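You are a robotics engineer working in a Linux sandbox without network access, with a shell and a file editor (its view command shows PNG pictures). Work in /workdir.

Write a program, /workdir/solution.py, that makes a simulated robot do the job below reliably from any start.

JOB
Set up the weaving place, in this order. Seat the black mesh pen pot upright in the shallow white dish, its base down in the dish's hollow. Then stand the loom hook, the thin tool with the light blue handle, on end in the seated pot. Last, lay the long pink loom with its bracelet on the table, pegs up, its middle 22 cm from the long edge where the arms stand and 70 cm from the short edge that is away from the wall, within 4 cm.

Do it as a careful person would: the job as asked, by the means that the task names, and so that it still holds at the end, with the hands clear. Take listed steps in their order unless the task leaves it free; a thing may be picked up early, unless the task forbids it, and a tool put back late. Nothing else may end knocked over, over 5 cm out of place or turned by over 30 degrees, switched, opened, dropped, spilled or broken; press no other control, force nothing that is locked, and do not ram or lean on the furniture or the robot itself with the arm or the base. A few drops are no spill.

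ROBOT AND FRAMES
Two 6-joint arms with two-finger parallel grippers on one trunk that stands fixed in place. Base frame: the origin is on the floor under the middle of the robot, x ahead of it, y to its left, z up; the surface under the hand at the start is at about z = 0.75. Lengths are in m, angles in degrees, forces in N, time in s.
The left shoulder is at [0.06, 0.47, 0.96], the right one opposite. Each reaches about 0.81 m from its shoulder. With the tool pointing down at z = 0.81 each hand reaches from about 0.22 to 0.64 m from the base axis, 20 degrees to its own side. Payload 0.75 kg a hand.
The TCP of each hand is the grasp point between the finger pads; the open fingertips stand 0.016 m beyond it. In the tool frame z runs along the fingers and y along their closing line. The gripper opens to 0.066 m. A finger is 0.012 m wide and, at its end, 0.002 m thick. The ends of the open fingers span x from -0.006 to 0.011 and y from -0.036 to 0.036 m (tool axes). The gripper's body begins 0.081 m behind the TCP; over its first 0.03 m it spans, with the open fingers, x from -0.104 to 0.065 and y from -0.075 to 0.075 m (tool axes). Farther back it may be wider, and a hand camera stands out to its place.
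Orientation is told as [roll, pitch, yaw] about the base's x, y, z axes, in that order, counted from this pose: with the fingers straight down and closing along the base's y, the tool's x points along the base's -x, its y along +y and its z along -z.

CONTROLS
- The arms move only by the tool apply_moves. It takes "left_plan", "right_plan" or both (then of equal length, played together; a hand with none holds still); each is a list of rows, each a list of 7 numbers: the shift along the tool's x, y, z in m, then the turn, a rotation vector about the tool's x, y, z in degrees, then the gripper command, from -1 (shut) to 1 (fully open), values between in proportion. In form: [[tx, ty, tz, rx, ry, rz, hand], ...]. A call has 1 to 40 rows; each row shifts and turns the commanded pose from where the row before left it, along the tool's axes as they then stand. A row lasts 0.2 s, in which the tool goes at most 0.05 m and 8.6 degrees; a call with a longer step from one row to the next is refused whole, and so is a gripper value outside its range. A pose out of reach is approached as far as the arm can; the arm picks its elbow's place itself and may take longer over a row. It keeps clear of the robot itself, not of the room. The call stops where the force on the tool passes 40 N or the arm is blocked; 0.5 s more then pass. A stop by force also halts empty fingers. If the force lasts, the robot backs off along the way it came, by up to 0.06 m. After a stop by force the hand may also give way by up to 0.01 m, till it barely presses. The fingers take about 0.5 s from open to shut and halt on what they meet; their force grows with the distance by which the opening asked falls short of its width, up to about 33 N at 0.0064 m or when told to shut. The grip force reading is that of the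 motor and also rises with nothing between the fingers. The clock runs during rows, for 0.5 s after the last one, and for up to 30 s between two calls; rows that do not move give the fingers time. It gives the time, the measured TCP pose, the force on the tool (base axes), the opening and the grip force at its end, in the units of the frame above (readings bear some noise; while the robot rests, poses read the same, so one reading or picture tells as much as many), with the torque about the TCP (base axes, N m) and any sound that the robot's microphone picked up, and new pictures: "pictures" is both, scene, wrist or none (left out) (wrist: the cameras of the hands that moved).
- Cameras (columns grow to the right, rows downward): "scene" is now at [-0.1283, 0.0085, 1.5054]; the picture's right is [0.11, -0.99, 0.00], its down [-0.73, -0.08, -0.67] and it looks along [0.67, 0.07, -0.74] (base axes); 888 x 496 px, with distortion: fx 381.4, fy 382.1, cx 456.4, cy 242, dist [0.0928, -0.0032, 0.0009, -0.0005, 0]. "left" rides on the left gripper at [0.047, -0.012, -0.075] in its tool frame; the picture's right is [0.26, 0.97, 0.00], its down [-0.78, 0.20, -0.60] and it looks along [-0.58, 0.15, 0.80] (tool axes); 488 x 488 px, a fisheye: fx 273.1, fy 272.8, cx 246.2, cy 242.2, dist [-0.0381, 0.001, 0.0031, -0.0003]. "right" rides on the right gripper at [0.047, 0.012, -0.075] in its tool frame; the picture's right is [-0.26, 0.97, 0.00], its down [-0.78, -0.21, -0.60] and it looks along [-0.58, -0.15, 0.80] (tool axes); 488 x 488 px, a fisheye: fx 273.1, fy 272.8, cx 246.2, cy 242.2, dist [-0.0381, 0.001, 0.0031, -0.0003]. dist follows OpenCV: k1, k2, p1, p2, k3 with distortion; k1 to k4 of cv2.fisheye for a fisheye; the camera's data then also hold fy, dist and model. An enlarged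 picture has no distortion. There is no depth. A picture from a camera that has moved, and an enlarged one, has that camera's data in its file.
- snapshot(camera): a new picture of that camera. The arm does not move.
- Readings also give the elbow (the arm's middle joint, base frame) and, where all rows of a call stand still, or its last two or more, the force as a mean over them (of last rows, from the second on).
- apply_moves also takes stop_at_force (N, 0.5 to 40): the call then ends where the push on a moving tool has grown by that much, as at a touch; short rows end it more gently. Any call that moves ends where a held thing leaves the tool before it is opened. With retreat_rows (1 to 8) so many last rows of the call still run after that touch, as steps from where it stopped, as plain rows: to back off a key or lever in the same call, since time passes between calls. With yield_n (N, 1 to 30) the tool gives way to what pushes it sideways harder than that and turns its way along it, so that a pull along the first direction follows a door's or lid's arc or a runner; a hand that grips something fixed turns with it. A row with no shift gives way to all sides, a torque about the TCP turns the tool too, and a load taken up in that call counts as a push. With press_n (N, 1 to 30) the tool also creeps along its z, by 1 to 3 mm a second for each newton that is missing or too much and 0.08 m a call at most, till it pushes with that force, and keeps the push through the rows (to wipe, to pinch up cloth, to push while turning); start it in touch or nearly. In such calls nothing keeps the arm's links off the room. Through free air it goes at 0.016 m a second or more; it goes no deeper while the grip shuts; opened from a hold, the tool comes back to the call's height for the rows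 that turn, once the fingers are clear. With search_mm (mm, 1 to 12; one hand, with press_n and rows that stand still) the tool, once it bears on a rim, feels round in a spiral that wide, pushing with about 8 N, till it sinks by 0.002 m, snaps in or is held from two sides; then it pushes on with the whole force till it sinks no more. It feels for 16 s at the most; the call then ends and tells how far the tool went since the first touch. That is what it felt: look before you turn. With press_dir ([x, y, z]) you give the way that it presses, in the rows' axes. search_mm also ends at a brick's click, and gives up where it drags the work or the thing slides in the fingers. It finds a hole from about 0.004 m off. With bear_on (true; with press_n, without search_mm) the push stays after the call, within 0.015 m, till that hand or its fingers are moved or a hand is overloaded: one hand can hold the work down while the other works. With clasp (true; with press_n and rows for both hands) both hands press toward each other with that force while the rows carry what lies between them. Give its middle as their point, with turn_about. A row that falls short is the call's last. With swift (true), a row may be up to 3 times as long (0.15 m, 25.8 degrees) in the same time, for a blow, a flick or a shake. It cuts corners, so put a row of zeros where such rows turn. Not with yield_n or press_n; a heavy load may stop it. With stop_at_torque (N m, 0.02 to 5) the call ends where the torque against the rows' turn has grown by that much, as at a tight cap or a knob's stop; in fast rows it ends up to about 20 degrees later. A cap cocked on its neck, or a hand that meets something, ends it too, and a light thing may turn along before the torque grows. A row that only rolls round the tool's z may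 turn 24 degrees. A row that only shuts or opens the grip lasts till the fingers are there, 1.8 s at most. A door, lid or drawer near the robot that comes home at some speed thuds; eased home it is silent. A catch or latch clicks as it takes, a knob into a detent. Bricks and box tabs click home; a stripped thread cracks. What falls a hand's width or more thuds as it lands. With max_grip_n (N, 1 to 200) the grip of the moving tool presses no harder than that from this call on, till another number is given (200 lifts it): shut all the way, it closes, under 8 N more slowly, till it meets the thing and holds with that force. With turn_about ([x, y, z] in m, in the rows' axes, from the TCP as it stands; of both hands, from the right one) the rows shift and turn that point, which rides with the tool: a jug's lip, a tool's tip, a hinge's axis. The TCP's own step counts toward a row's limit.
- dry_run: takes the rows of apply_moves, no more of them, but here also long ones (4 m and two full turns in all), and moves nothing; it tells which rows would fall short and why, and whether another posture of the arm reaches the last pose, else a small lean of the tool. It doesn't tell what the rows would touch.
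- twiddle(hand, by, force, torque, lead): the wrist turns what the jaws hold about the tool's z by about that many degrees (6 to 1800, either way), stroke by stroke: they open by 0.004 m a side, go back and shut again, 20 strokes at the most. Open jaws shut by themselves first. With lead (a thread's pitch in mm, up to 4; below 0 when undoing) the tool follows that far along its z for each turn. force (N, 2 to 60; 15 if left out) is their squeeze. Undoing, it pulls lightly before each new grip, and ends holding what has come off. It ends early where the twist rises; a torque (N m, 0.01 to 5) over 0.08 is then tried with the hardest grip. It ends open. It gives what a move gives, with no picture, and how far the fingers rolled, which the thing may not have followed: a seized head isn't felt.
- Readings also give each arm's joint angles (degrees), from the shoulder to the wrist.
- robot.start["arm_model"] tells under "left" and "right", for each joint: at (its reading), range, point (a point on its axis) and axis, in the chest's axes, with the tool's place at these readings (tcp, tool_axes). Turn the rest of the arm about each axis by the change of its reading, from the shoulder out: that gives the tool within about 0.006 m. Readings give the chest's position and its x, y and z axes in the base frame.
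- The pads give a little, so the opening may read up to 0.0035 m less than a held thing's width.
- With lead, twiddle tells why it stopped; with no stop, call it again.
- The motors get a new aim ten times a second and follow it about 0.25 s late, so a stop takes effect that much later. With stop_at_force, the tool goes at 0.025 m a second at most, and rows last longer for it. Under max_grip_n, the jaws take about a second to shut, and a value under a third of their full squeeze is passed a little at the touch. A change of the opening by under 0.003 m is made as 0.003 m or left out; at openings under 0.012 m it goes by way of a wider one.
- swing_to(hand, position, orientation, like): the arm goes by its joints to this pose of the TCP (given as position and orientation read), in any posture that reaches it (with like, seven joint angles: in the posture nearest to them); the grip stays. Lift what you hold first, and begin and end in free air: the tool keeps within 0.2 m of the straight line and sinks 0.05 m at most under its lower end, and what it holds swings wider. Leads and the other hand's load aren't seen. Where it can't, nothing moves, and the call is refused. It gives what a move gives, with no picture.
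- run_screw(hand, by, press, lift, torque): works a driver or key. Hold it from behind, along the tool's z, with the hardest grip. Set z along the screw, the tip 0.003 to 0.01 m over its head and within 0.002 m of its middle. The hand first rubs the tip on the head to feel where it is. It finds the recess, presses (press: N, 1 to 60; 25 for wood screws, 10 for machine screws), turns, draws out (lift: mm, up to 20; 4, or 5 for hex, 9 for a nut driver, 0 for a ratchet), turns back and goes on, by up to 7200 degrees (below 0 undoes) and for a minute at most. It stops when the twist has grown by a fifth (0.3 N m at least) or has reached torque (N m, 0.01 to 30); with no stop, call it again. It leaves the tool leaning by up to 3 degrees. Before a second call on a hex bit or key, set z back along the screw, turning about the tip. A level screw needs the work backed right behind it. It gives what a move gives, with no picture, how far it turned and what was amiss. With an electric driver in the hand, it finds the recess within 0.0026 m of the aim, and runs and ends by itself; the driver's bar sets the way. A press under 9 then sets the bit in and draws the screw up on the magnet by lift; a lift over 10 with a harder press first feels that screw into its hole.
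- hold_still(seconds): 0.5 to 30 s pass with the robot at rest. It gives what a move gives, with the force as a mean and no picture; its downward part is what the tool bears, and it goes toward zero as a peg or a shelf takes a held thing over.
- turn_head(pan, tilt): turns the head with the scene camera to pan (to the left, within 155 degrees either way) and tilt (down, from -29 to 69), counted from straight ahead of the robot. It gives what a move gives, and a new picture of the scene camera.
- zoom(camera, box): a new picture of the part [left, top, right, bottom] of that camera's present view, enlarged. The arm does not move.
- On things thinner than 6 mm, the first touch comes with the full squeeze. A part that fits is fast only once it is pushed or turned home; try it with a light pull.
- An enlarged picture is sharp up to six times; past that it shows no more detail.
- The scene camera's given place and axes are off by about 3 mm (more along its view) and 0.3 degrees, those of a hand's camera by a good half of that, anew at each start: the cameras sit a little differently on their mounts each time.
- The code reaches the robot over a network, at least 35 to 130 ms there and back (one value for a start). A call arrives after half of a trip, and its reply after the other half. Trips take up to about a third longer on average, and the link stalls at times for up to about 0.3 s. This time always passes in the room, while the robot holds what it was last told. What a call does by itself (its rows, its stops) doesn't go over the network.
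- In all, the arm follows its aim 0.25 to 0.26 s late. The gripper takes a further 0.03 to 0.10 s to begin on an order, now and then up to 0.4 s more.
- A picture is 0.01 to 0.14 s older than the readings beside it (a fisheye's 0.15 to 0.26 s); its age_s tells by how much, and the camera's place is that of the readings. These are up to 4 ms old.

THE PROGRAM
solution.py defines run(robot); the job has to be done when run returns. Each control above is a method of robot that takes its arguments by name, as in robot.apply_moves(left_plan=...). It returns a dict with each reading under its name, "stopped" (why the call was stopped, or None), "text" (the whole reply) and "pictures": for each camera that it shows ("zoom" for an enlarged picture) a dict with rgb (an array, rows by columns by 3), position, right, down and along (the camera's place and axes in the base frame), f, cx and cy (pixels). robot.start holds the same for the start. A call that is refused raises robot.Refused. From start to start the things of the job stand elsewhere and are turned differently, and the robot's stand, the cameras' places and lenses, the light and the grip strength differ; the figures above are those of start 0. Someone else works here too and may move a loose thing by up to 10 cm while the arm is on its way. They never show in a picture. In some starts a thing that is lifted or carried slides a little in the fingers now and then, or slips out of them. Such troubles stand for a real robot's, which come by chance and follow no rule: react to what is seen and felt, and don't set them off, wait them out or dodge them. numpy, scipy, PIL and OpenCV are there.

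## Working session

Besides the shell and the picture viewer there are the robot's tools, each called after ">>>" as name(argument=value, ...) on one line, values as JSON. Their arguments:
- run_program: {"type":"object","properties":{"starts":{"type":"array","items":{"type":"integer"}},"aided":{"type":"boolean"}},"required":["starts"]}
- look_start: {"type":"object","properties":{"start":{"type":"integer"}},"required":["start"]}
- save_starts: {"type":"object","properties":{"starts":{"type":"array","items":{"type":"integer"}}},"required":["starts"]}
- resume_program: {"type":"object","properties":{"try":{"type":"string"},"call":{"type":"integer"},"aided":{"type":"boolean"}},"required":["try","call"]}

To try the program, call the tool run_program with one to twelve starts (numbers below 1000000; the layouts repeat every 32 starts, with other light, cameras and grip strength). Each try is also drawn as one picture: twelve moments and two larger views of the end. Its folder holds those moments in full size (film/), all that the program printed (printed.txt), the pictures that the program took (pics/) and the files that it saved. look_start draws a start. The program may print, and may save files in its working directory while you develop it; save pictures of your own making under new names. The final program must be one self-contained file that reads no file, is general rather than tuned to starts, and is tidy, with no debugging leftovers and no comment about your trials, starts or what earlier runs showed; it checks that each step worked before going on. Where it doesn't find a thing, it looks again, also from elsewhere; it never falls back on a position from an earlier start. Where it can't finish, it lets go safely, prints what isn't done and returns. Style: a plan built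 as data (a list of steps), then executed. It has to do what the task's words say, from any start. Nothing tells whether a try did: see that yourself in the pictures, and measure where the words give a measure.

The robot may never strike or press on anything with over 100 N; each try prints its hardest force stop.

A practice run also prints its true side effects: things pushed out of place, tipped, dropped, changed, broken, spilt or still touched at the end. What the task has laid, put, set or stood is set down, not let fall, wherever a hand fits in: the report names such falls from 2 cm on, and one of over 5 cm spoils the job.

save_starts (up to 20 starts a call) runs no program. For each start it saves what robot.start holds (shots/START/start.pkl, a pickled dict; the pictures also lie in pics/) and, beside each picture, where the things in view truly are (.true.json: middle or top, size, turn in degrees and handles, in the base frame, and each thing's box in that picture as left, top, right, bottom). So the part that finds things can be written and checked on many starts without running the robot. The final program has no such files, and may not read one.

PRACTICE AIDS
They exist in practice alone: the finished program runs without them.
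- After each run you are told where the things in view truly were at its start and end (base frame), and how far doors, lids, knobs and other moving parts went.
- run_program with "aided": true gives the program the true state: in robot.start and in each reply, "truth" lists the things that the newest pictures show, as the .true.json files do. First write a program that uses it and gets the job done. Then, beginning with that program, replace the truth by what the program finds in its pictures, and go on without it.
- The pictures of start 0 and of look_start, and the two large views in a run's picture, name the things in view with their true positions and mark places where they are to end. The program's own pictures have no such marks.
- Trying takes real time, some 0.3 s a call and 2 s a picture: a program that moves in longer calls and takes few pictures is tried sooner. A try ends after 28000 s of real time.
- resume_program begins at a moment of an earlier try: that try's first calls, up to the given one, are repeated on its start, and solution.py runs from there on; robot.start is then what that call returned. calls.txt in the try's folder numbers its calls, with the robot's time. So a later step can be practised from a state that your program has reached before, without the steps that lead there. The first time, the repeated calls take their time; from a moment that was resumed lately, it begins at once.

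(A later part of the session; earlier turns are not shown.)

```bash
cd /workdir; ls runs | tail -8; cat runs/034_start346/log.txt | head -120; cat runs/034_start346/printed.txt | head -40; wc -l src/*.py
```

```text
032_start344
032_start345
032_start346
032_start348
032_start350
033_start346
034_start346
035_start346
   dish fits [np.float64(0.62), np.float64(0.17), np.float64(0.17)]
   trace_pot [0.61] [0.6  0.76 0.46] [-0.6 -1.5 -0. ] [-1.3  1.4]
   seated? [-0.577 -1.51  15.   ] [-1.324  1.4  ]
   standing cover 0.0 [0.006 0.    0.004] [0.236 0.024 0.971]
Going to stand the loom hook in the pot.
   hook votes -20.419 -21.192 0.083
   move 466.1 left [0.418 0.214 0.99 ] [10.6 22.8 64.1] err [0.8 0.4 0.4] [ 0.2 -0.3  0.3] open 0.066
   look left True [0. 0. 0.] [0. 0. 0.]
   dodge [-0.  0.  0.]
   move 473.8 right [ 0.548 -0.147  0.99 ] [ 30.    0.  116.1] err [-1.1 -0.6  0.5] [-0.  -0.1 -0.2] open 0.028
   look right True [0. 0. 0.] [0. 0. 0.]
   dodge [-0.  0.  0.]
   move 477.9 right [ 0.635 -0.09   0.863] [ 44.6   1.4 114.3] err [-0.6 -0.3 -0.2] [-0.2 -0.4 -0.1] open 0.028
   look right True [ 3.974 -4.071 -4.731] [-1.145 -0.416  2.145]
   trace_hook [((444), (444), 453, 85), ((372), (380), 439, 64)] [-12.006   0.229   8.573] [-11.653  -3.997  10.954]
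   dodge [-0. -0.  0.]
   move 481.2 right [ 0.628 -0.089  0.813] [ 44.6   0.7 112. ] err [-0.6  0.2 -0.5] [-0.1  0.2  0.1] open 0.028
   look right True [ 3.442 -5.514 -2.658] [-0.556 -0.389  2.443]
   trace_hook [((453), (453), 453, 87), ((407), (412), 478, 86)] [-0.565 -0.593  0.58 ] [-1.273 -0.6    1.371]
   dodge [-0. -0.  0.]
   move 484.1 right [ 0.627 -0.089  0.798] [ 44.5   0.6 111.8] err [0.1 1.7 1.2] [ 0.2 -0.  -0.3] open 0.028
   move 485.8 right [ 0.627 -0.089  0.771] [ 44.5   0.6 111.8] err [1.9 0.4 3.7] [ 0.3 -0.   0.2] open 0.028
   move 487.4 right [ 0.627 -0.089  0.761] [ 44.5   0.6 111.8] err [ 4.5  1.3 12.2] [ 1.1 -0.  -0. ] open 0.028
   touched 10.227 [-14.97, -10.98, 12.34]
   move 488.7 right [ 0.627 -0.089  0.775] [ 44.5   0.6 111.8] err [ 0.3 -0.4 -1. ] [-0.1 -0.2 -0.1] open 0.028
   closed 0.0 18.4
Trouble: the fingers missed the hook
   move 493.2 left [0.419 0.215 0.99 ] [10.6 22.8 64.1] err [ 0.9 -0.3 -0.7] [-0.  -0.2 -0.1] open 0.066
   move 498.0 right [ 0.618 -0.095  0.99 ] [ 44.5   0.6 111.8] err [ 0.8 -0.5 -0.3] [-0.6  0.  -0. ] open 0.024
   dish fits [np.float64(0.6), np.float64(0.21), np.float64(0.18)]
   trace_pot [0.6] [0.57 0.76 0.47] [-0.4 -1.5 -0. ] [-1.5  1.4]
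   seated? [-0.363 -1.463 15.   ] [-1.504  1.41 ]
   standing cover 0.0 [0.006 0.    0.004] [0.233 0.024 0.972]
Going to stand the loom hook in the pot.
   hook votes -21.159 -20.427 0.083
   move 510.1 left [0.418 0.214 0.99 ] [ 9.4 24.1 63.7] err [0.1 0.4 0.3] [ 0.2 -0.2  0.3] open 0.066
   look left True [-1.126  0.514 -1.804] [-1.247 -0.931  1.448]
   dodge [-0.  0.  0.]
   move 517.8 right [ 0.547 -0.148  0.99 ] [ 30.    0.6 113.2] err [ 0.  -0.1 -0. ] [0.1 0.  0.1] open 0.028
   look right True [ 3.56  -6.228 -2.745] [-0.497 -0.524  2.512]
   dodge [-0.  0.  0.]
   move 521.8 right [ 0.632 -0.091  0.863] [ 44.5   1.4 113.7] err [-0.6 -0.7 -0.3] [-0.2 -0.1  0.2] open 0.028
   look right True [ 3.663 -3.423 -4.481] [-1.106 -0.439  2.132]
   trace_hook [((475), (475), 496, 85), ((339), (347), 409, 60)] [-12.259   0.291   8.795] [-11.342  -3.815  10.324]
   dodge [-0. -0.  0.]
   move 525.2 right [ 0.625 -0.09   0.813] [ 43.6   0.6 111.4] err [-0.3 -0.5  0.3] [ 0.1  0.1 -0.1] open 0.028
   look right True [ 3.064 -4.838 -2.607] [-0.466 -0.358  2.445]
   trace_hook [((457), (457), 478, 85), ((323), (328), 382, 79)] [-0.463 -0.301  0.595] [-0.852 -0.447  1.202]
   dodge [-0. -0.  0.]
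   move 528.1 right [ 0.625 -0.09   0.798] [ 43.5   0.7 111.4] err [-0.4 -0.2 -0.3] [-0.1  0.2  0.2] open 0.028
   move 529.7 right [ 0.625 -0.09   0.771] [ 43.5   0.7 111.4] err [-0.1  0.7  1.8] [0.2 0.1 0.1] open 0.028
   move 531.2 right [ 0.625 -0.09   0.761] [ 43.5   0.7 111.4] err [3.7 0.  8.6] [ 0.9 -0.1  0.3] open 0.028
   touched 6.585 [-16.94, -11.29, 10.41]
   move 532.4 right [ 0.625 -0.09   0.772] [ 43.5   0.7 111.4] err [-0.7 -0.9 -0.6] [-0.3 -0.1  0.1] open 0.028
   closed 0.0 19.0
Trouble: the fingers missed the hook
   move 540.5 right [ 0.615 -0.097  0.99 ] [ 43.5   0.7 111.4] err [-0.5 -0.7  0.3] [-0.4 -0.1  0. ] open 0.024
   dish fits [np.float64(0.64), np.float64(0.18), np.float64(0.18)]
   trace_pot [0.62] [0.56 0.78 0.51] [-0.3 -1.4 -0. ] [-1.4  1.5]
   seated? [-0.348 -1.391 15.   ] [-1.374  1.467]
   standing cover 0.0 [0.006 0.    0.004] [0.235 0.025 0.972]
Going to stand the loom hook in the pot.
   hook votes -20.618 -21.288 0.083
   move 552.7 left [0.419 0.214 0.99 ] [ 9.5 24.1 63.6] err [0.7 1.1 0.3] [ 0.2 -0.2  0.2] open 0.066
   look left True [-1.092  0.464 -1.58 ] [-1.242 -0.832  1.387]
   dodge [-0. -0.  0.]
   move 560.1 right [ 0.547 -0.149  0.99 ] [ 30.    0.7 111.8] err [-1.  -0.2  0.5] [-0.3 -0.1 -0. ] open 0.028
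   look right True [ 3.138 -5.935 -2.667] [-0.552 -0.474  2.559]
   dodge [-0. -0.  0.]
   move 564.2 right [ 0.632 -0.092  0.863] [ 44.6   1.4 112.4] err [-0.4 -0.9 -0.4] [-0.  -0.1  0.1] open 0.028
   look right True [ 5.222 -4.214 -4.163] [-1.118 -0.365  2.072]
   trace_hook [((486), (488), 506, 86), ((325), (330), 389, 64)] [-12.268   0.721   8.775] [-10.381  -3.772  10.277]
   dodge [-0. -0.  0.]
   move 567.6 right [ 0.625 -0.09   0.813] [ 43.7   0.6 111. ] err [0.  0.2 0.9] [-0.  0.  0.] open 0.028
   look right True [ 4.347 -5.796 -2.122] [-0.476 -0.307  2.387]
   trace_hook [((468), (469), 487, 87), ((396), (403), 461, 87)] [ 0.221 -0.758 -0.002] [-1.524 -0.73   1.604]
   dodge [-0. -0.  0.]
   move 570.5 right [ 0.625 -0.091  0.798] [ 43.5   0.6 110.7] err [-0.2  0.6 -0.3] [ 0.2 -0.1  0.1] open 0.028
   move 572.2 right [ 0.625 -0.091  0.771] [ 43.5   0.6 110.7] err [-0.9  0.5  0.9] [ 0.  -0.2 -0.2] open 0.028
   move 573.6 right [ 0.625 -0.091  0.761] [ 43.5   0.6 110.7] err [3.2 1.7 7.8] [1.  0.1 0.4] open 0.028
   touched 5.812 [-16.1, -11.04, 10.84]
   move 574.9 right [ 0.625 -0.091  0.771] [ 43.5   0.6 110.7] err [-0.1  0.1 -1.4] [-0.4 -0.1 -0.1] open 0.028
   closed 0.0 19.2
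Trouble: the fingers missed the hook
   move 579.4 left [0.42  0.216 0.99 ] [ 9.5 24.1 63.6] err [ 1.4 -1.  -0.4] [ 0.2 -0.1  0.1] open 0.066
   move 584.2 right [ 0.618 -0.098  0.99 ] [ 43.5   0.6 110.7] err [-0.6 -0.7 -0.2] [-0.2 -0.1 -0.3] open 0.024
   dish fits [np.float64(0.62), np.float64(0.21), np.float64(0.15)]
   trace_pot [0.62] [0.58 0.78 0.5 ] [-0.6 -1.4 -0. ] [-1.4  1.4]
   seated? [-0.556 -1.4   15.   ] [-1.371  1.418]
   standing cover 0.0 [0.006 0.    0.004] [0.235 0.024 0.972]
Going to stand the loom hook in the pot.
   hook votes -21.189 -20.486 0.083
   move 596.3 left [0.418 0.214 0.99 ] [ 9.4 24.  63.7] err [0.7 1.2 0.9] [ 0.  -0.1  0.1] open 0.066
   look left True [-1.025  1.12  -2.156] [-1.194 -0.953  1.388]
   dodge [-0. -0.  0.]
   move 603.6 right [ 0.548 -0.148  0.99 ] [ 30.    0.6 111.2] err [-0.4 -0.2  0.2] [-0.2 -0.  -0. ] open 0.028
   look right True [ 4.098 -6.813 -2.54 ] [-0.472 -0.448  2.458]
   dodge [-0. -0.  0.]
   move 607.8 right [ 0.634 -0.091  0.863] [ 44.6   1.4 111.7] err [-0.2 -0.1  1.1] [-0.1  0.1  0.4] open 0.028
   look right True [ 4.213 -3.99  -4.319] [-1.142 -0.35   2.124]
   trace_hook [((474), (474), 474, 87), ((382), (390), 436, 65)] [-11.932  -0.452   8.54 ] [-11.285  -4.562  11.054]
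   dodge [-0. -0.  0.]
   move 611.1 right [ 0.627 -0.09   0.813] [ 44.7   0.7 109.9] err [ 1.  -0.3  0.8] [-0.2 -0.1 -0.1] open 0.028
   look right True [ 3.649 -5.712 -2.531] [-0.544 -0.338  2.485]
   trace_hook [((458), (458), 458, 89), ((393), (400), 460, 87)] [-0.291 -0.392  0.367] [-2.458 -1.475  2.767]
   dodge [-0. -0.  0.]
   move 614.0 right [ 0.627 -0.09   0.798] [ 44.6   0.4 109.7] err [0.8 0.8 3.4] [ 0.5 -0.   0. ] open 0.028
   move 615.6 right [ 0.627 -0.09   0.771] [ 44.6   0.4 109.7] err [-0.5  0.9  0.1] [ 0.  -0.1 -0. ] open 0.028
   move 617.1 right [ 0.627 -0.09   0.761] [ 44.6   0.4 109.7] err [2.2 2.9 9.4] [ 0.9 -0.2  0.1] open 0.028
   touched 7.418 [-17.46, -11.36, 11.71]
   move 618.3 right [ 0.627 -0.09   0.772] [ 44.6   0.4 109.7] err [-1.3 -0.6 -1.7] [-0.7 -0.1 -0.1] open 0.028
   move 619.6 right [ 0.627 -0.09   0.772] [ 44.6   0.4 109.7] err [-0.8 -0.  -0.9] [-0.4 -0.1 -0.1] open 0.028
   closed 0.0 18.8
Trouble: the fingers missed the hook
   move 627.7 right [ 0.619 -0.095  0.99 ] [ 44.6   0.4 109.7] err [-1.  -0.6 -0.5] [ 0.  -0.1 -0. ] open 0.024
   dish fits [np.float64(0.6), np.float64(0.21), np.float64(0.17)]
   trace_pot [0.62] [0.6  0.76 0.5 ] [-0.5 -1.5 -0. ] [-1.5  1.4]
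   seated? [-0.467 -1.496 15.   ] [-1.506  1.442]
   standing cover 0.0 [0.006 0.    0.004] [0.233 0.024 0.972]
Going to stand the loom hook in the pot.
Trouble: the fingers missed the hook
Trouble: the fingers missed the hook
Trouble: the fingers missed the hook
Trouble: the fingers missed the hook
Trouble: the fingers missed the hook
Trouble: the fingers missed the hook
Trouble: the fingers missed the hook
Trouble: the fingers missed the hook
Trouble: the fingers missed the hook
Trouble: the fingers missed the hook
Trouble: the fingers missed the hook
Trouble: the fingers missed the hook
Trouble: the fingers missed the hook
Trouble: the fingers missed the hook
Trouble: the fingers missed the hook
Trouble: the fingers missed the hook
Trouble: the fingers missed the hook
Trouble: the fingers missed the hook
Trouble: the fingers missed the hook
Trouble: the fingers missed the hook
Not done: stand the loom hook in the pot.
Not done: lay the loom in its place.
   79 src/a_head.py
   12 src/a_zdev.py
  173 src/b_view.py
  354 src/c_find.py
  244 src/d_arm.py
  392 src/e_job.py
   47 src/z_collect.py
 1301 total
```

```bash
cd /workdir; cat src/e_job.py
```

```text
# ---------------------------------------------------------------- the workplace

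class Workplace:
    """The robot at the table, and what it last saw there."""

    GAZES = ((0, 50), (-8, 54), (8, 46))
    LOOKOUTS = (("right", 0.40, -0.33), ("right", 0.50, -0.15), ("left", 0.48, 0.12))

    def __init__(self, robot):
        self.robot = robot
        self.arms = {side: Arm(robot, side) for side in ("left", "right")}
        self.setbacks, self.loom_set_down = 0, False
        self.scene = self.mosaic = self.table = None
        self.dish = self.pot = self.loom = self.loom_place = None

    def survey(self):
        """With the arms out of the way, map the table; after a setback, from another head pose."""
        for arm in self.arms.values():
            arm.park()
        pan, tilt = self.GAZES[self.setbacks % len(self.GAZES)]
        self.robot.turn_head(pan=pan, tilt=tilt)
        self.robot.hold_still(seconds=0.5)
        self.scene = View(self.robot.snapshot(camera="scene")["pictures"]["scene"])
        tiles = [self.zoom(xs + ys, TABLE_Z, TABLE_Z + 0.03)
                 for xs in ((0.2, 0.5), (0.48, 0.86)) for ys in ((-0.66, -0.1), (-0.12, 0.44))]
        self.mosaic = Mosaic([self.scene] + tiles)
        self.table = TableMap(self.mosaic)

    def zoom(self, area, low, high):
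        pixels = self.scene.project([[x, y, z] for x in area[:2] for y in area[2:] for z in (low, high)])
        box = np.clip([pixels.min(0), pixels.max(0) + 1], 0, self.scene.rgb.shape[1::-1])
        return View(self.robot.zoom(camera="scene", box=box.astype(int).ravel().tolist())["pictures"]["zoom"])

    def closeup(self, pot):
        return self.zoom(around(pot.foot, 0.08), TABLE_Z, pot.foot[2] + POT_HEIGHT + 0.01)

    def find(self, name, finder):
        """Look for a thing in the survey, and failing that through the hand cameras."""
        found = finder(self.mosaic)
        for side, x, y in self.LOOKOUTS:
            if found is not None:
                return found
            arm = self.arms[side]
            arm.move(np.array([x, y, TRAVEL_Z]), (30, 0, 0))
            view = arm.look(self.table)
            found = finder(view) if view.matched else None
            arm.park()
        if found is None:
            raise Trouble(f"the {name} is not to be seen")
        return found

    def nearer_arm(self, point):
        return min(self.arms.values(), key=lambda arm: apart(point, arm.shoulder))

    def take(self, arm, name, thing, grasp, trace, opening, heights, shut_to=0.0):
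        """Come down on a thing, looking again at each height, and shut the fingers on it."""
        position, stance = grasp(thing)
        arm.asked_opening, steep = opening, np.minimum(stance, [30, 180, 180])
        short_of_it = at_height(position + 0.15 * (arm.shoulder - position), TRAVEL_Z)
        arm.move(arm.drawn_in(short_of_it, steep), steep, speed=0.2)
        if not arm.look(self.table).matched:
            raise Trouble("the hand camera does not recognise the table")
        for height in heights:
            position, stance = grasp(thing)
            arm.move(arm.drawn_in(position + height * UP, stance), stance)
            thing = trace(arm.look(self.table), thing)
            if thing is None:
                raise Trouble(f"the {name} is no longer where it was")
        position, stance = grasp(thing)
        arm.move(position + 0.7 * heights[-1] * UP, stance)
        arm.move(position + 0.008 * UP, stance, speed=0.06)
        if position[2] < TABLE_Z + FINGERTIP + 0.005:
            arm.feel_table(position, stance)
        else:
            arm.move(position, stance, speed=0.03)
        arm.shut_fingers(shut_to)
        LOG('   closed',arm.opening,arm.reply[arm.side+'_gripper_force'])#DEV
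        if not arm.holding:
            raise Trouble(f"the fingers missed the {name}")
        return thing

    def recover(self):
        """Put back what a hand still holds, and open the fingers."""
        self.setbacks += 1
        for arm in self.arms.values():
            for pose in reversed(arm.way_back):
                for _ in range(3):
                    with suppress(Trouble, self.robot.Refused):
                        if arm.holding:
                            arm.move(*pose, speed=0.08)
                        break
            if arm.shut:
                with suppress(Trouble, self.robot.Refused):
                    arm.let_go()


# ---------------------------------------------------------------- the pot

def pot_is_seated(place):
    place.dish = place.find("dish", find_dish)
    seated = Pot(place.dish + SEAT_HEIGHT * UP, UP)
    place.pot = (trace_pot([place.closeup(seated)], [seated], KNOWN_HEIGHT)
                 or place.find("pot", lambda view: find_pot(view, place.dish)))
    LOG('   seated?',1000*(place.pot.foot-place.dish),np.degrees(place.pot.axis[:2]))#DEV
    TRUTH(place.arms['left'],'pot',place.pot.foot+0.049*place.pot.axis,'pen pot')#DEV
    lean = np.degrees(np.arccos(min(place.pot.axis[2], 1)))
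    return apart(place.pot.foot, place.dish) < 0.008 and (lean < 5 or lean < 9 and hook_is_standing(place))


def seat_pot(place):
    """Pinch the pot's rim from the side, and set the pot into the dish."""
    pot, dish, arm = place.pot, place.dish, place.nearer_arm(place.pot.foot)

    def grasp(pot, tilt):
        """The flatter the fingers come, the less deep they fit into the round rim."""
        forward, _, down = turn("Y", tilt).T * [[-1], [1], [1]]
        depth = np.interp(tilt, (30, 45, 60), (0.032, 0.020, 0.011))
        rim = FINGERTIP * UP - depth * down - 0.015 * forward + [0, arm.sign * (POT_RADIUS - POT_WALL / 2), 0]
        return arm.pose_placing((rim + POT_HEIGHT * down, -down), pot)

    def trace(view, pot):
        guesses = [Pot(pot.foot + shift * toward(0), pot.axis) for shift in (0, -0.008, 0.008)]
        return trace_pot([place.closeup(pot), view] if view.matched else [view], guesses, FREE)

    def foot_to(point):
        """The pose that holds the pot at a point, as upright as the arm's reach allows."""
        inward = toward(heading(arm.shoulder - point))
        for lean in np.radians(np.arange(0, 30, 2)):
            axis = np.cos(lean) * UP + np.sin(lean) * inward
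            pose = arm.pose_placing(held, (point + POT_RADIUS * np.sin(lean) * UP, axis))
            if arm.stretch(*pose) < 0.94:
                break
        return pose

    def foot_over(point):
        """The pose in which the pot clears the loom and the dish even if it slides down to the fingertips."""
        depth = POT_HEIGHT + (held.foot - FINGERTIP * UP) @ held.axis
        return foot_to(point + (0.052 + max(depth, 0)) * UP)

    def measure():
        """The pot in the tool's frame, and the head camera's picture of it."""
        view, expected = arm.look(place.table), arm.from_tool(held)
        zoom = place.closeup(expected)
        pot = trace_held_pot([zoom, view], expected, arm.position, arm.axes[:, 1])
        CASES.append((zoom.__dict__,view.__dict__,[tuple(expected)],pot and tuple(pot)))#DEV
        TRUTH(arm,'held pot',pot and pot.foot+0.049*pot.axis,'pen pot')#DEV
        if pot is None:
            raise Trouble("the pot does not hang in the fingers as it should")
        LOG('   engaged',(lambda h:(h.foot - FINGERTIP * UP) @ h.axis + POT_HEIGHT)(arm.to_tool(pot)),arm.to_tool(pot))#DEV
        return arm.to_tool(pot), zoom

    tilt = next((tilt for tilt in range(30, 64) if arm.stretch(*grasp(pot, tilt)) < 0.93), 64)
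    pot = place.take(arm, "pot", pot, lambda pot: grasp(pot, tilt), trace, 0.034, (0.09, 0.055))
    held = arm.to_tool(pot)
    arm.way_back = [foot_to(pot.foot)]
    arm.move(*foot_over(pot.foot), speed=0.05)
    held, _ = measure()
    arm.way_back = [foot_to(pot.foot), foot_over(pot.foot)]
    arm.move(*arm.way_back[-1], speed=0.06)
    for _ in range(4):
        arm.move(*foot_over(dish), speed=0.08)
        held, zoom = measure()
        arm.way_back = [foot_to(pot.foot), foot_over(pot.foot)]
        seen = find_dish(zoom, around(dish, 0.02))
        if seen is None:
            seen = find_dish(place.zoom(around(dish, 0.18), TABLE_Z, TABLE_Z + DISH_HEIGHT), around(dish, 0.12))
        if seen is None:
            raise Trouble("the dish is no longer where it was")
        LOG('   dish',1000*(seen-dish))#DEV
        dish = seen
        if apart(arm.from_tool(held).foot, dish) < 0.015:
            break
    else:
        raise Trouble("the pot did not get over the dish")
    seat = dish + SEAT_HEIGHT * UP
    arm.way_back = [foot_to(seat)]
    arm.move(*foot_to(seat + 0.015 * UP), speed=0.08)
    held, _ = measure()
    arm.move(*foot_to(seat + 0.007 * UP))
    arm.move(*foot_to(seat - 0.001 * UP), speed=0.03)
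    TRUTH(arm,'pot down',arm.from_tool(held).foot+0.049*UP,'pen pot')#DEV
    arm.move(arm.position + 0.0015 * UP)  # fingers that still press would tilt the pot as they open
    arm.let_go()
    arm.move(arm.position + 0.055 * UP, speed=0.08)


# ---------------------------------------------------------------- the hook

def hook_is_standing(place):
    view = place.zoom(around(place.pot.foot, 0.09), TABLE_Z, TABLE_Z + 0.17)
    return find_standing_hook(view, place.pot) is not None


def stand_hook(place):
    """Take the hook near its butt, turn the hand level so that it hangs, and lower it into the pot.

    The level hand's own camera cannot see the table, so the other hand watches from the side.
    """
    hook, pot, from_butt = place.find("hook", find_hook), place.pot, 0.02
    arm = place.nearer_arm(hook.point)
    watcher, = (other for other in place.arms.values() if other is not arm)

    def grasp(hook):
        spot = hook.point + from_butt * hook.way
        spot += dodge(place.mosaic, spot, hook.way)
        LOG('   dodge',1000*dodge(place.mosaic, hook.point + from_butt * hook.way, hook.way))#DEV
        tips = at_height(spot, TABLE_Z if spot[2] < TABLE_Z + HANDLE_WIDTH else spot[2] - HANDLE_WIDTH / 2)
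        tilt = next((tilt for tilt in range(45) if arm.stretch(tips + 0.12 * UP, (tilt, 0, 0)) < 0.92), 45)
        fingers = turn("ZY", heading(tips - arm.shoulder), 180 - tilt) @ UP
        closing, position = unit(np.cross(fingers, hook.way)), tips - FINGERTIP * fingers
        return position, arm.stance_for(position, np.column_stack([np.cross(closing, fingers), closing, fingers]))

    def measure():
        """The hook in the tool's frame; it may have slid or swung in the fingers."""
        hook, view = arm.from_tool(held), watcher.look(place.table)
        zoom = place.zoom(around(hook.point, 0.09), hook.point[2] - 0.12, hook.point[2] + 0.03)
        seen = trace_hook([zoom, view], hook, [place.mosaic, background])
        CASES.append((zoom.__dict__,view.__dict__,tuple(hook),seen and tuple(seen)))#DEV
        TRUTH(arm,'held hook seen',seen and seen.point+seen.way*HOOK_LENGTH/2,'loom hook')#DEV
        LOG('   ways',hook.way,seen and seen.way)#DEV
        LOG('   from butt',seen and (arm.position - seen.point) @ seen.way)#DEV
        if seen is None or seen.way[2] > -0.5:
            raise Trouble("the hook does not hang in the fingers as it should")
        if HOOK_LENGTH - (arm.position - seen.point) @ seen.way < POT_HEIGHT:
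            raise Trouble("the hook is held too low to reach the pot's floor")
        return arm.to_tool(seen), view

    def tip_to(point):
        position, stance = arm.pose_placing((held.point + HOOK_LENGTH * held.way, held.way), (point, hanging))
        if not (25 < stance[0] < 110 and abs(stance[2]) < 50):
            raise Trouble("the hook has swung too far in the fingers")
        return position, stance

    def tip():
        hook = arm.from_tool(held)
        return hook.point + HOOK_LENGTH * hook.way

    facing = heading(pot.foot - watcher.shoulder) - 40 * arm.sign
    post = at_height(pot.foot - 0.19 * toward(facing), TRAVEL_Z)
    watcher.asked_opening = FULL_OPENING
    watcher.move(post, watcher.stance_for(post, turn("ZY", facing, 155)), speed=0.2)
    background = watcher.look(place.table)
    if not background.matched:
        raise Trouble("the hand camera does not recognise the table")

    hook = place.take(arm, "hook", hook, grasp, lambda view, hook: trace_hook([place.mosaic, view], hook),
                      0.028, (0.10, 0.05))
    TRUTH(arm,'hook taken',hook.point+hook.way*HOOK_LENGTH/2,'loom hook')#DEV
    held, home = arm.to_tool(hook), (arm.position, arm.stance_in(arm.aim))
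    held = Bar(held.point * [1, 0, 1], unit(held.way * [1, 0, 1]))
    arm.way_back = [home]
    arm.carry(home[0] + 0.03 * UP, home[1], speed=0.08)
    arm.carry(arm.drawn_in(home[0] + 0.16 * UP, home[1]), home[1] * [1, 0, 1])

    # It is brought in from the middle of the table, and stood leaning away from there.
    aside = toward(heading(pot.foot - arm.shoulder) + 90 * arm.sign)
    hanging, mouth = unit(-UP - 0.2 * aside), POT_HEIGHT * UP
    position, stance = tip_to(pot.foot + mouth - 0.12 * aside)
    arm.carry(position - 0.05 * UP, stance * [0.6, 1, 1])
    arm.carry(*tip_to(pot.foot + mouth + 0.04 * UP - 0.06 * aside))
    arm.carry(*tip_to(pot.foot + mouth + 0.04 * UP), speed=0.08)
    held, view = measure()
    pot = trace_pot([place.closeup(pot), view], [pot], KNOWN_HEIGHT)
    if pot is None:
        raise Trouble("the pot is no longer where it was")
    for _ in range(3):
        arm.carry(*tip_to(pot.foot + mouth + 0.02 * UP), speed=0.08)
        held, _ = measure()
        if apart(tip(), pot.foot) < 0.015 and arm.from_tool(held).way @ hanging > 0.98:
            break
    else:
        raise Trouble("the hook did not get over the pot")
    floor = pot.foot + 0.004 * UP - 0.01 * aside
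    arm.move(*tip_to(floor + 0.05 * UP), speed=0.08)
    held, _ = measure()
    TRUTH(arm,'potA',pot.foot,'pen pot')#DEV
    arm.move(*tip_to(floor + 0.012 * UP), speed=0.05)
    TRUTH(arm,'potB',pot.foot,'pen pot')#DEV
    arm.move(*tip_to(floor), speed=0.02)
    TRUTH(arm,'hook down',arm.from_tool(held).point+arm.from_tool(held).way*HOOK_LENGTH/2,'loom hook')#DEV
    TRUTH(arm,'potC',pot.foot,'pen pot')#DEV
    arm.let_go()
    TRUTH(arm,'potD',pot.foot,'pen pot')#DEV
    arm.move(arm.position - 0.075 * arm.axes[:, 2] + 0.015 * UP, speed=0.06)
    TRUTH(arm,'potE',pot.foot,'pen pot')#DEV


# ---------------------------------------------------------------- the loom

def loom_is_laid(place):
    """A loom that slipped out near its place may rest on other things, so it is laid again."""
    place.loom, place.loom_place = place.find("loom", find_loom), place.find("table's corner", find_loom_place)
    LOG('   laid?',place.loom.point,place.loom_place,heading(place.loom.way))#DEV
    return place.loom_set_down and apart(place.loom.point, place.loom_place) < LOOM_TOLERANCE - 0.01


def free_pose_near(view, loom, goal):
    """The pose for the loom, close to its goal, that best keeps it off the other things."""
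    step, points = 0.002, grid(around(goal, 0.24), 0.002, TABLE_Z)
    along, across = np.moveaxis(np.abs((points - loom.point) @ np.array([loom.way, np.cross(UP, loom.way)]).T), -1, 0)
    free = is_wood(view.colours(points)[0]) | ((along < LOOM_LENGTH / 2 + 0.025) & (across < LOOM_WIDTH / 2 + 0.025))
    free = cv2.morphologyEx(free.astype(np.uint8), cv2.MORPH_CLOSE, np.ones((2, 2)))
    room = cv2.distanceTransform(free, cv2.DIST_L2, 5) * step

    def merit(pose):
        body = plane(pose.point, pose.way, np.linspace(-0.5, 0.5, 53) * LOOM_LENGTH,
                     np.cross(UP, pose.way), np.linspace(-0.5, 0.5, 7) * LOOM_WIDTH)
        rows, columns, _ = np.round((body - points[0, 0]) / step).astype(int).T
        gaps = room[rows, columns]
        return (min(gaps.min(), 0.022) - 0.5 * (gaps == 0).mean() - 0.6 * apart(pose.point, goal)
                - 0.0003 * abs(wrap(heading(pose.way) - heading(loom.way))))

    spots = [spot for spot in grid(around(goal, 0.024), 0.004, TABLE_Z).reshape(-1, 3) if apart(spot, goal) < 0.023]
    return max((Bar(spot, turn("Z", angle) @ loom.way) for spot in spots for angle in range(-24, 25, 4)), key=merit)


def lay_loom(place):
    """Take the loom across the middle of its base and carry it low to its place."""
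    arm, lift = place.nearer_arm(place.loom.point), 0.03
    loom = Bar(place.loom.point, place.loom.way * np.sign(place.loom.way @ (place.loom.point - arm.shoulder)))
    goal = free_pose_near(place.mosaic, loom, place.loom_place)
    LOG('   goal',1000*(goal.point-place.loom_place),heading(goal.way),heading(loom.way))#DEV

    def grasp(loom, lean, height=0.0):
        axes = turn("ZY", heading(loom.way), 180 - lean)
        position = loom.point + (0.005 * np.sin(np.radians(lean)) + height) * UP - FINGERTIP * axes[:, 2]
        return position, arm.stance_for(position, axes)

    def bring(pose, height, speed):
        arm.move(*grasp(pose, lean, height), speed=speed)
        if not arm.holding:
            raise Trouble("the loom slipped out of the fingers")

    lean = next((lean for lean in range(12, 32)
                 if max(arm.stretch(*grasp(pose, lean, lift)) for pose in (loom, goal)) < 0.95), 32)
    # The fingers shut only so far that, should the base slip out, they do not pinch the bracelet.
    loom = place.take(arm, "loom", loom, lambda loom: grasp(loom, lean), trace_loom, FULL_OPENING, (0.12, 0.06),
                      shut_to=LOOM_WIDTH - 0.005)
    if arm.opening > LOOM_WIDTH + 0.008:
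        raise Trouble("the fingers did not shut on the loom's base")
    clear, place.loom_set_down = arm.position[2] - grasp(loom, lean)[0][2], False

    # The dish's rim may overhang the loom, which is then drawn out from under it first.
    side, to_dish = np.cross(UP, loom.way), place.dish - loom.point
    overlap = DISH_RADIUS + LOOM_WIDTH / 2 + 0.012 - abs(to_dish @ side)
    if overlap > 0 and abs(to_dish @ loom.way) < LOOM_LENGTH / 2 + DISH_RADIUS / 2:
        loom = Bar(loom.point - min(overlap, 0.025) * np.sign(to_dish @ side) * side, loom.way)
        bring(loom, clear + 0.002, 0.03)
    arm.way_back = [grasp(loom, lean, clear), grasp(loom, lean, lift)]
    bring(loom, lift, 0.05)
    bring(goal, lift, 0.08)
    arm.look(place.table)
    TRUTH(arm,'loom over goal',goal.point+(0.015+lift)*UP,'pink peg loom')#DEV
    bring(goal, clear + 0.01, 0.06)
    bring(goal, clear - 0.002, 0.03)
    TRUTH(arm,'loom down',goal.point+0.015*UP,'pink peg loom')#DEV
    arm.let_go()
    place.loom_set_down = True
    arm.move(arm.position - 0.06 * arm.axes[:, 2], speed=0.06)


# ---------------------------------------------------------------- the plan

Step = namedtuple("Step", "words act check")

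PLAN = [
    Step("seat the pen pot in the dish", seat_pot, pot_is_seated),
    Step("stand the loom hook in the pot", stand_hook, hook_is_standing),
    Step("lay the loom in its place", lay_loom, loom_is_laid),
]
ROUNDS = 20


def run(robot):
    """Survey the table and work on the first step that does not hold, until all of them do."""
    place, done = Workplace(robot), 0
    for rounds_left in range(ROUNDS, -1, -1):
        try:
            place.survey()
            done = 0
            while done < len(PLAN) and PLAN[done].check(place):
                done += 1
            if done == len(PLAN) or not rounds_left:
                break
            print(f"Going to {PLAN[done].words}.")
            PLAN[done].act(place)
        except (Trouble, robot.Refused, ValueError) as trouble:
            print(f"Trouble: {trouble}")
            place.recover()
    for step in PLAN[done:]:
        print(f"Not done: {step.words}.")
    pickle.dump(LEADS,open('leads.pkl','wb')); pickle.dump(CASES,open('cases.pkl','wb'))#DEV
```

```bash
cd /workdir; ls runs/034_start346 runs/034_start346/film runs/033_start346; ls runs/034_start346/pics | head -30; sed -n 300,335p runs/033_start346/calls.txt | cut -c1-200; cat runs/033_start346/printed.txt
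```

```text
runs/033_start346:
calls.txt
cases.pkl
film
film.png
leads.pkl
log.txt
pics
printed.txt
solution.py

runs/034_start346:
calls.txt
cases.pkl
film
film.png
leads.pkl
log.txt
pics
printed.txt
solution.py

runs/034_start346/film:
00_138s.png
01_221s.png
02_378s.png
03_503s.png
04_631s.png
05_757s.png
06_889s.png
07_974s.png
08_1060s.png
09_1146s.png
10_1274s.png
11_1320s.png
367_scene.json
367_scene.png
369_scene.json
369_scene.png
370_zoom.json
370_zoom.png
371_zoom.json
371_zoom.png
372_zoom.json
372_zoom.png
373_zoom.json
373_zoom.png
374_zoom.json
374_zoom.png
375_zoom.json
375_zoom.png
377_left.json
377_left.png
379_right.json
379_right.png
381_right.json
381_right.png
383_right.json
383_right.png
395_scene.json
395_scene.png
397_scene.json
397_scene.png
398_zoom.json
398_zoom.png
300 416.6 s zoom
301 418.0 s zoom
302 418.3 s zoom
303 422.6 s apply_moves
304 423.5 s apply_moves
305 426.1 s apply_moves
306 426.9 s apply_moves
307 429.1 s apply_moves
308 429.9 s apply_moves
309 431.6 s apply_moves
310 433.2 s apply_moves
311 434.6 s apply_moves
312 436.1 s apply_moves
313 437.7 s apply_moves
314 439.3 s apply_moves
315 441.0 s apply_moves
316 444.1 s apply_moves
317 445.7 s apply_moves
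318 446.6 s swing_to
319 449.6 s apply_moves
320 451.6 s swing_to
321 452.8 s turn_head
322 453.9 s hold_still
323 454.1 s snapshot
324 454.3 s zoom
325 454.5 s zoom
326 454.6 s zoom
327 454.8 s zoom
328 456.1 s zoom
329 456.4 s zoom
330 460.9 s apply_moves
331 461.8 s apply_moves
332 463.3 s swing_to
333 464.9 s swing_to
334 466.2 s turn_head
335 467.4 s hold_still
Trouble: the right arm stopped: stopped in row 6 (right hand): the held thing left the tool; the commanded pose is now the measured one
Trouble: the loom is no longer where it was
Trouble: the loom is no longer where it was
Trouble: the hand camera does not recognise the table
Trouble: the loom is no longer where it was
Trouble: the loom is no longer where it was
Trouble: the loom is no longer where it was
Trouble: the loom is no longer where it was
Trouble: the loom is no longer where it was
Trouble: the right arm stopped: stopped in row 10 (right hand): the held thing left the tool; the commanded pose is now the measured one
Trouble: the hand camera does not recognise the table
Not done: lay the loom in its place.
```

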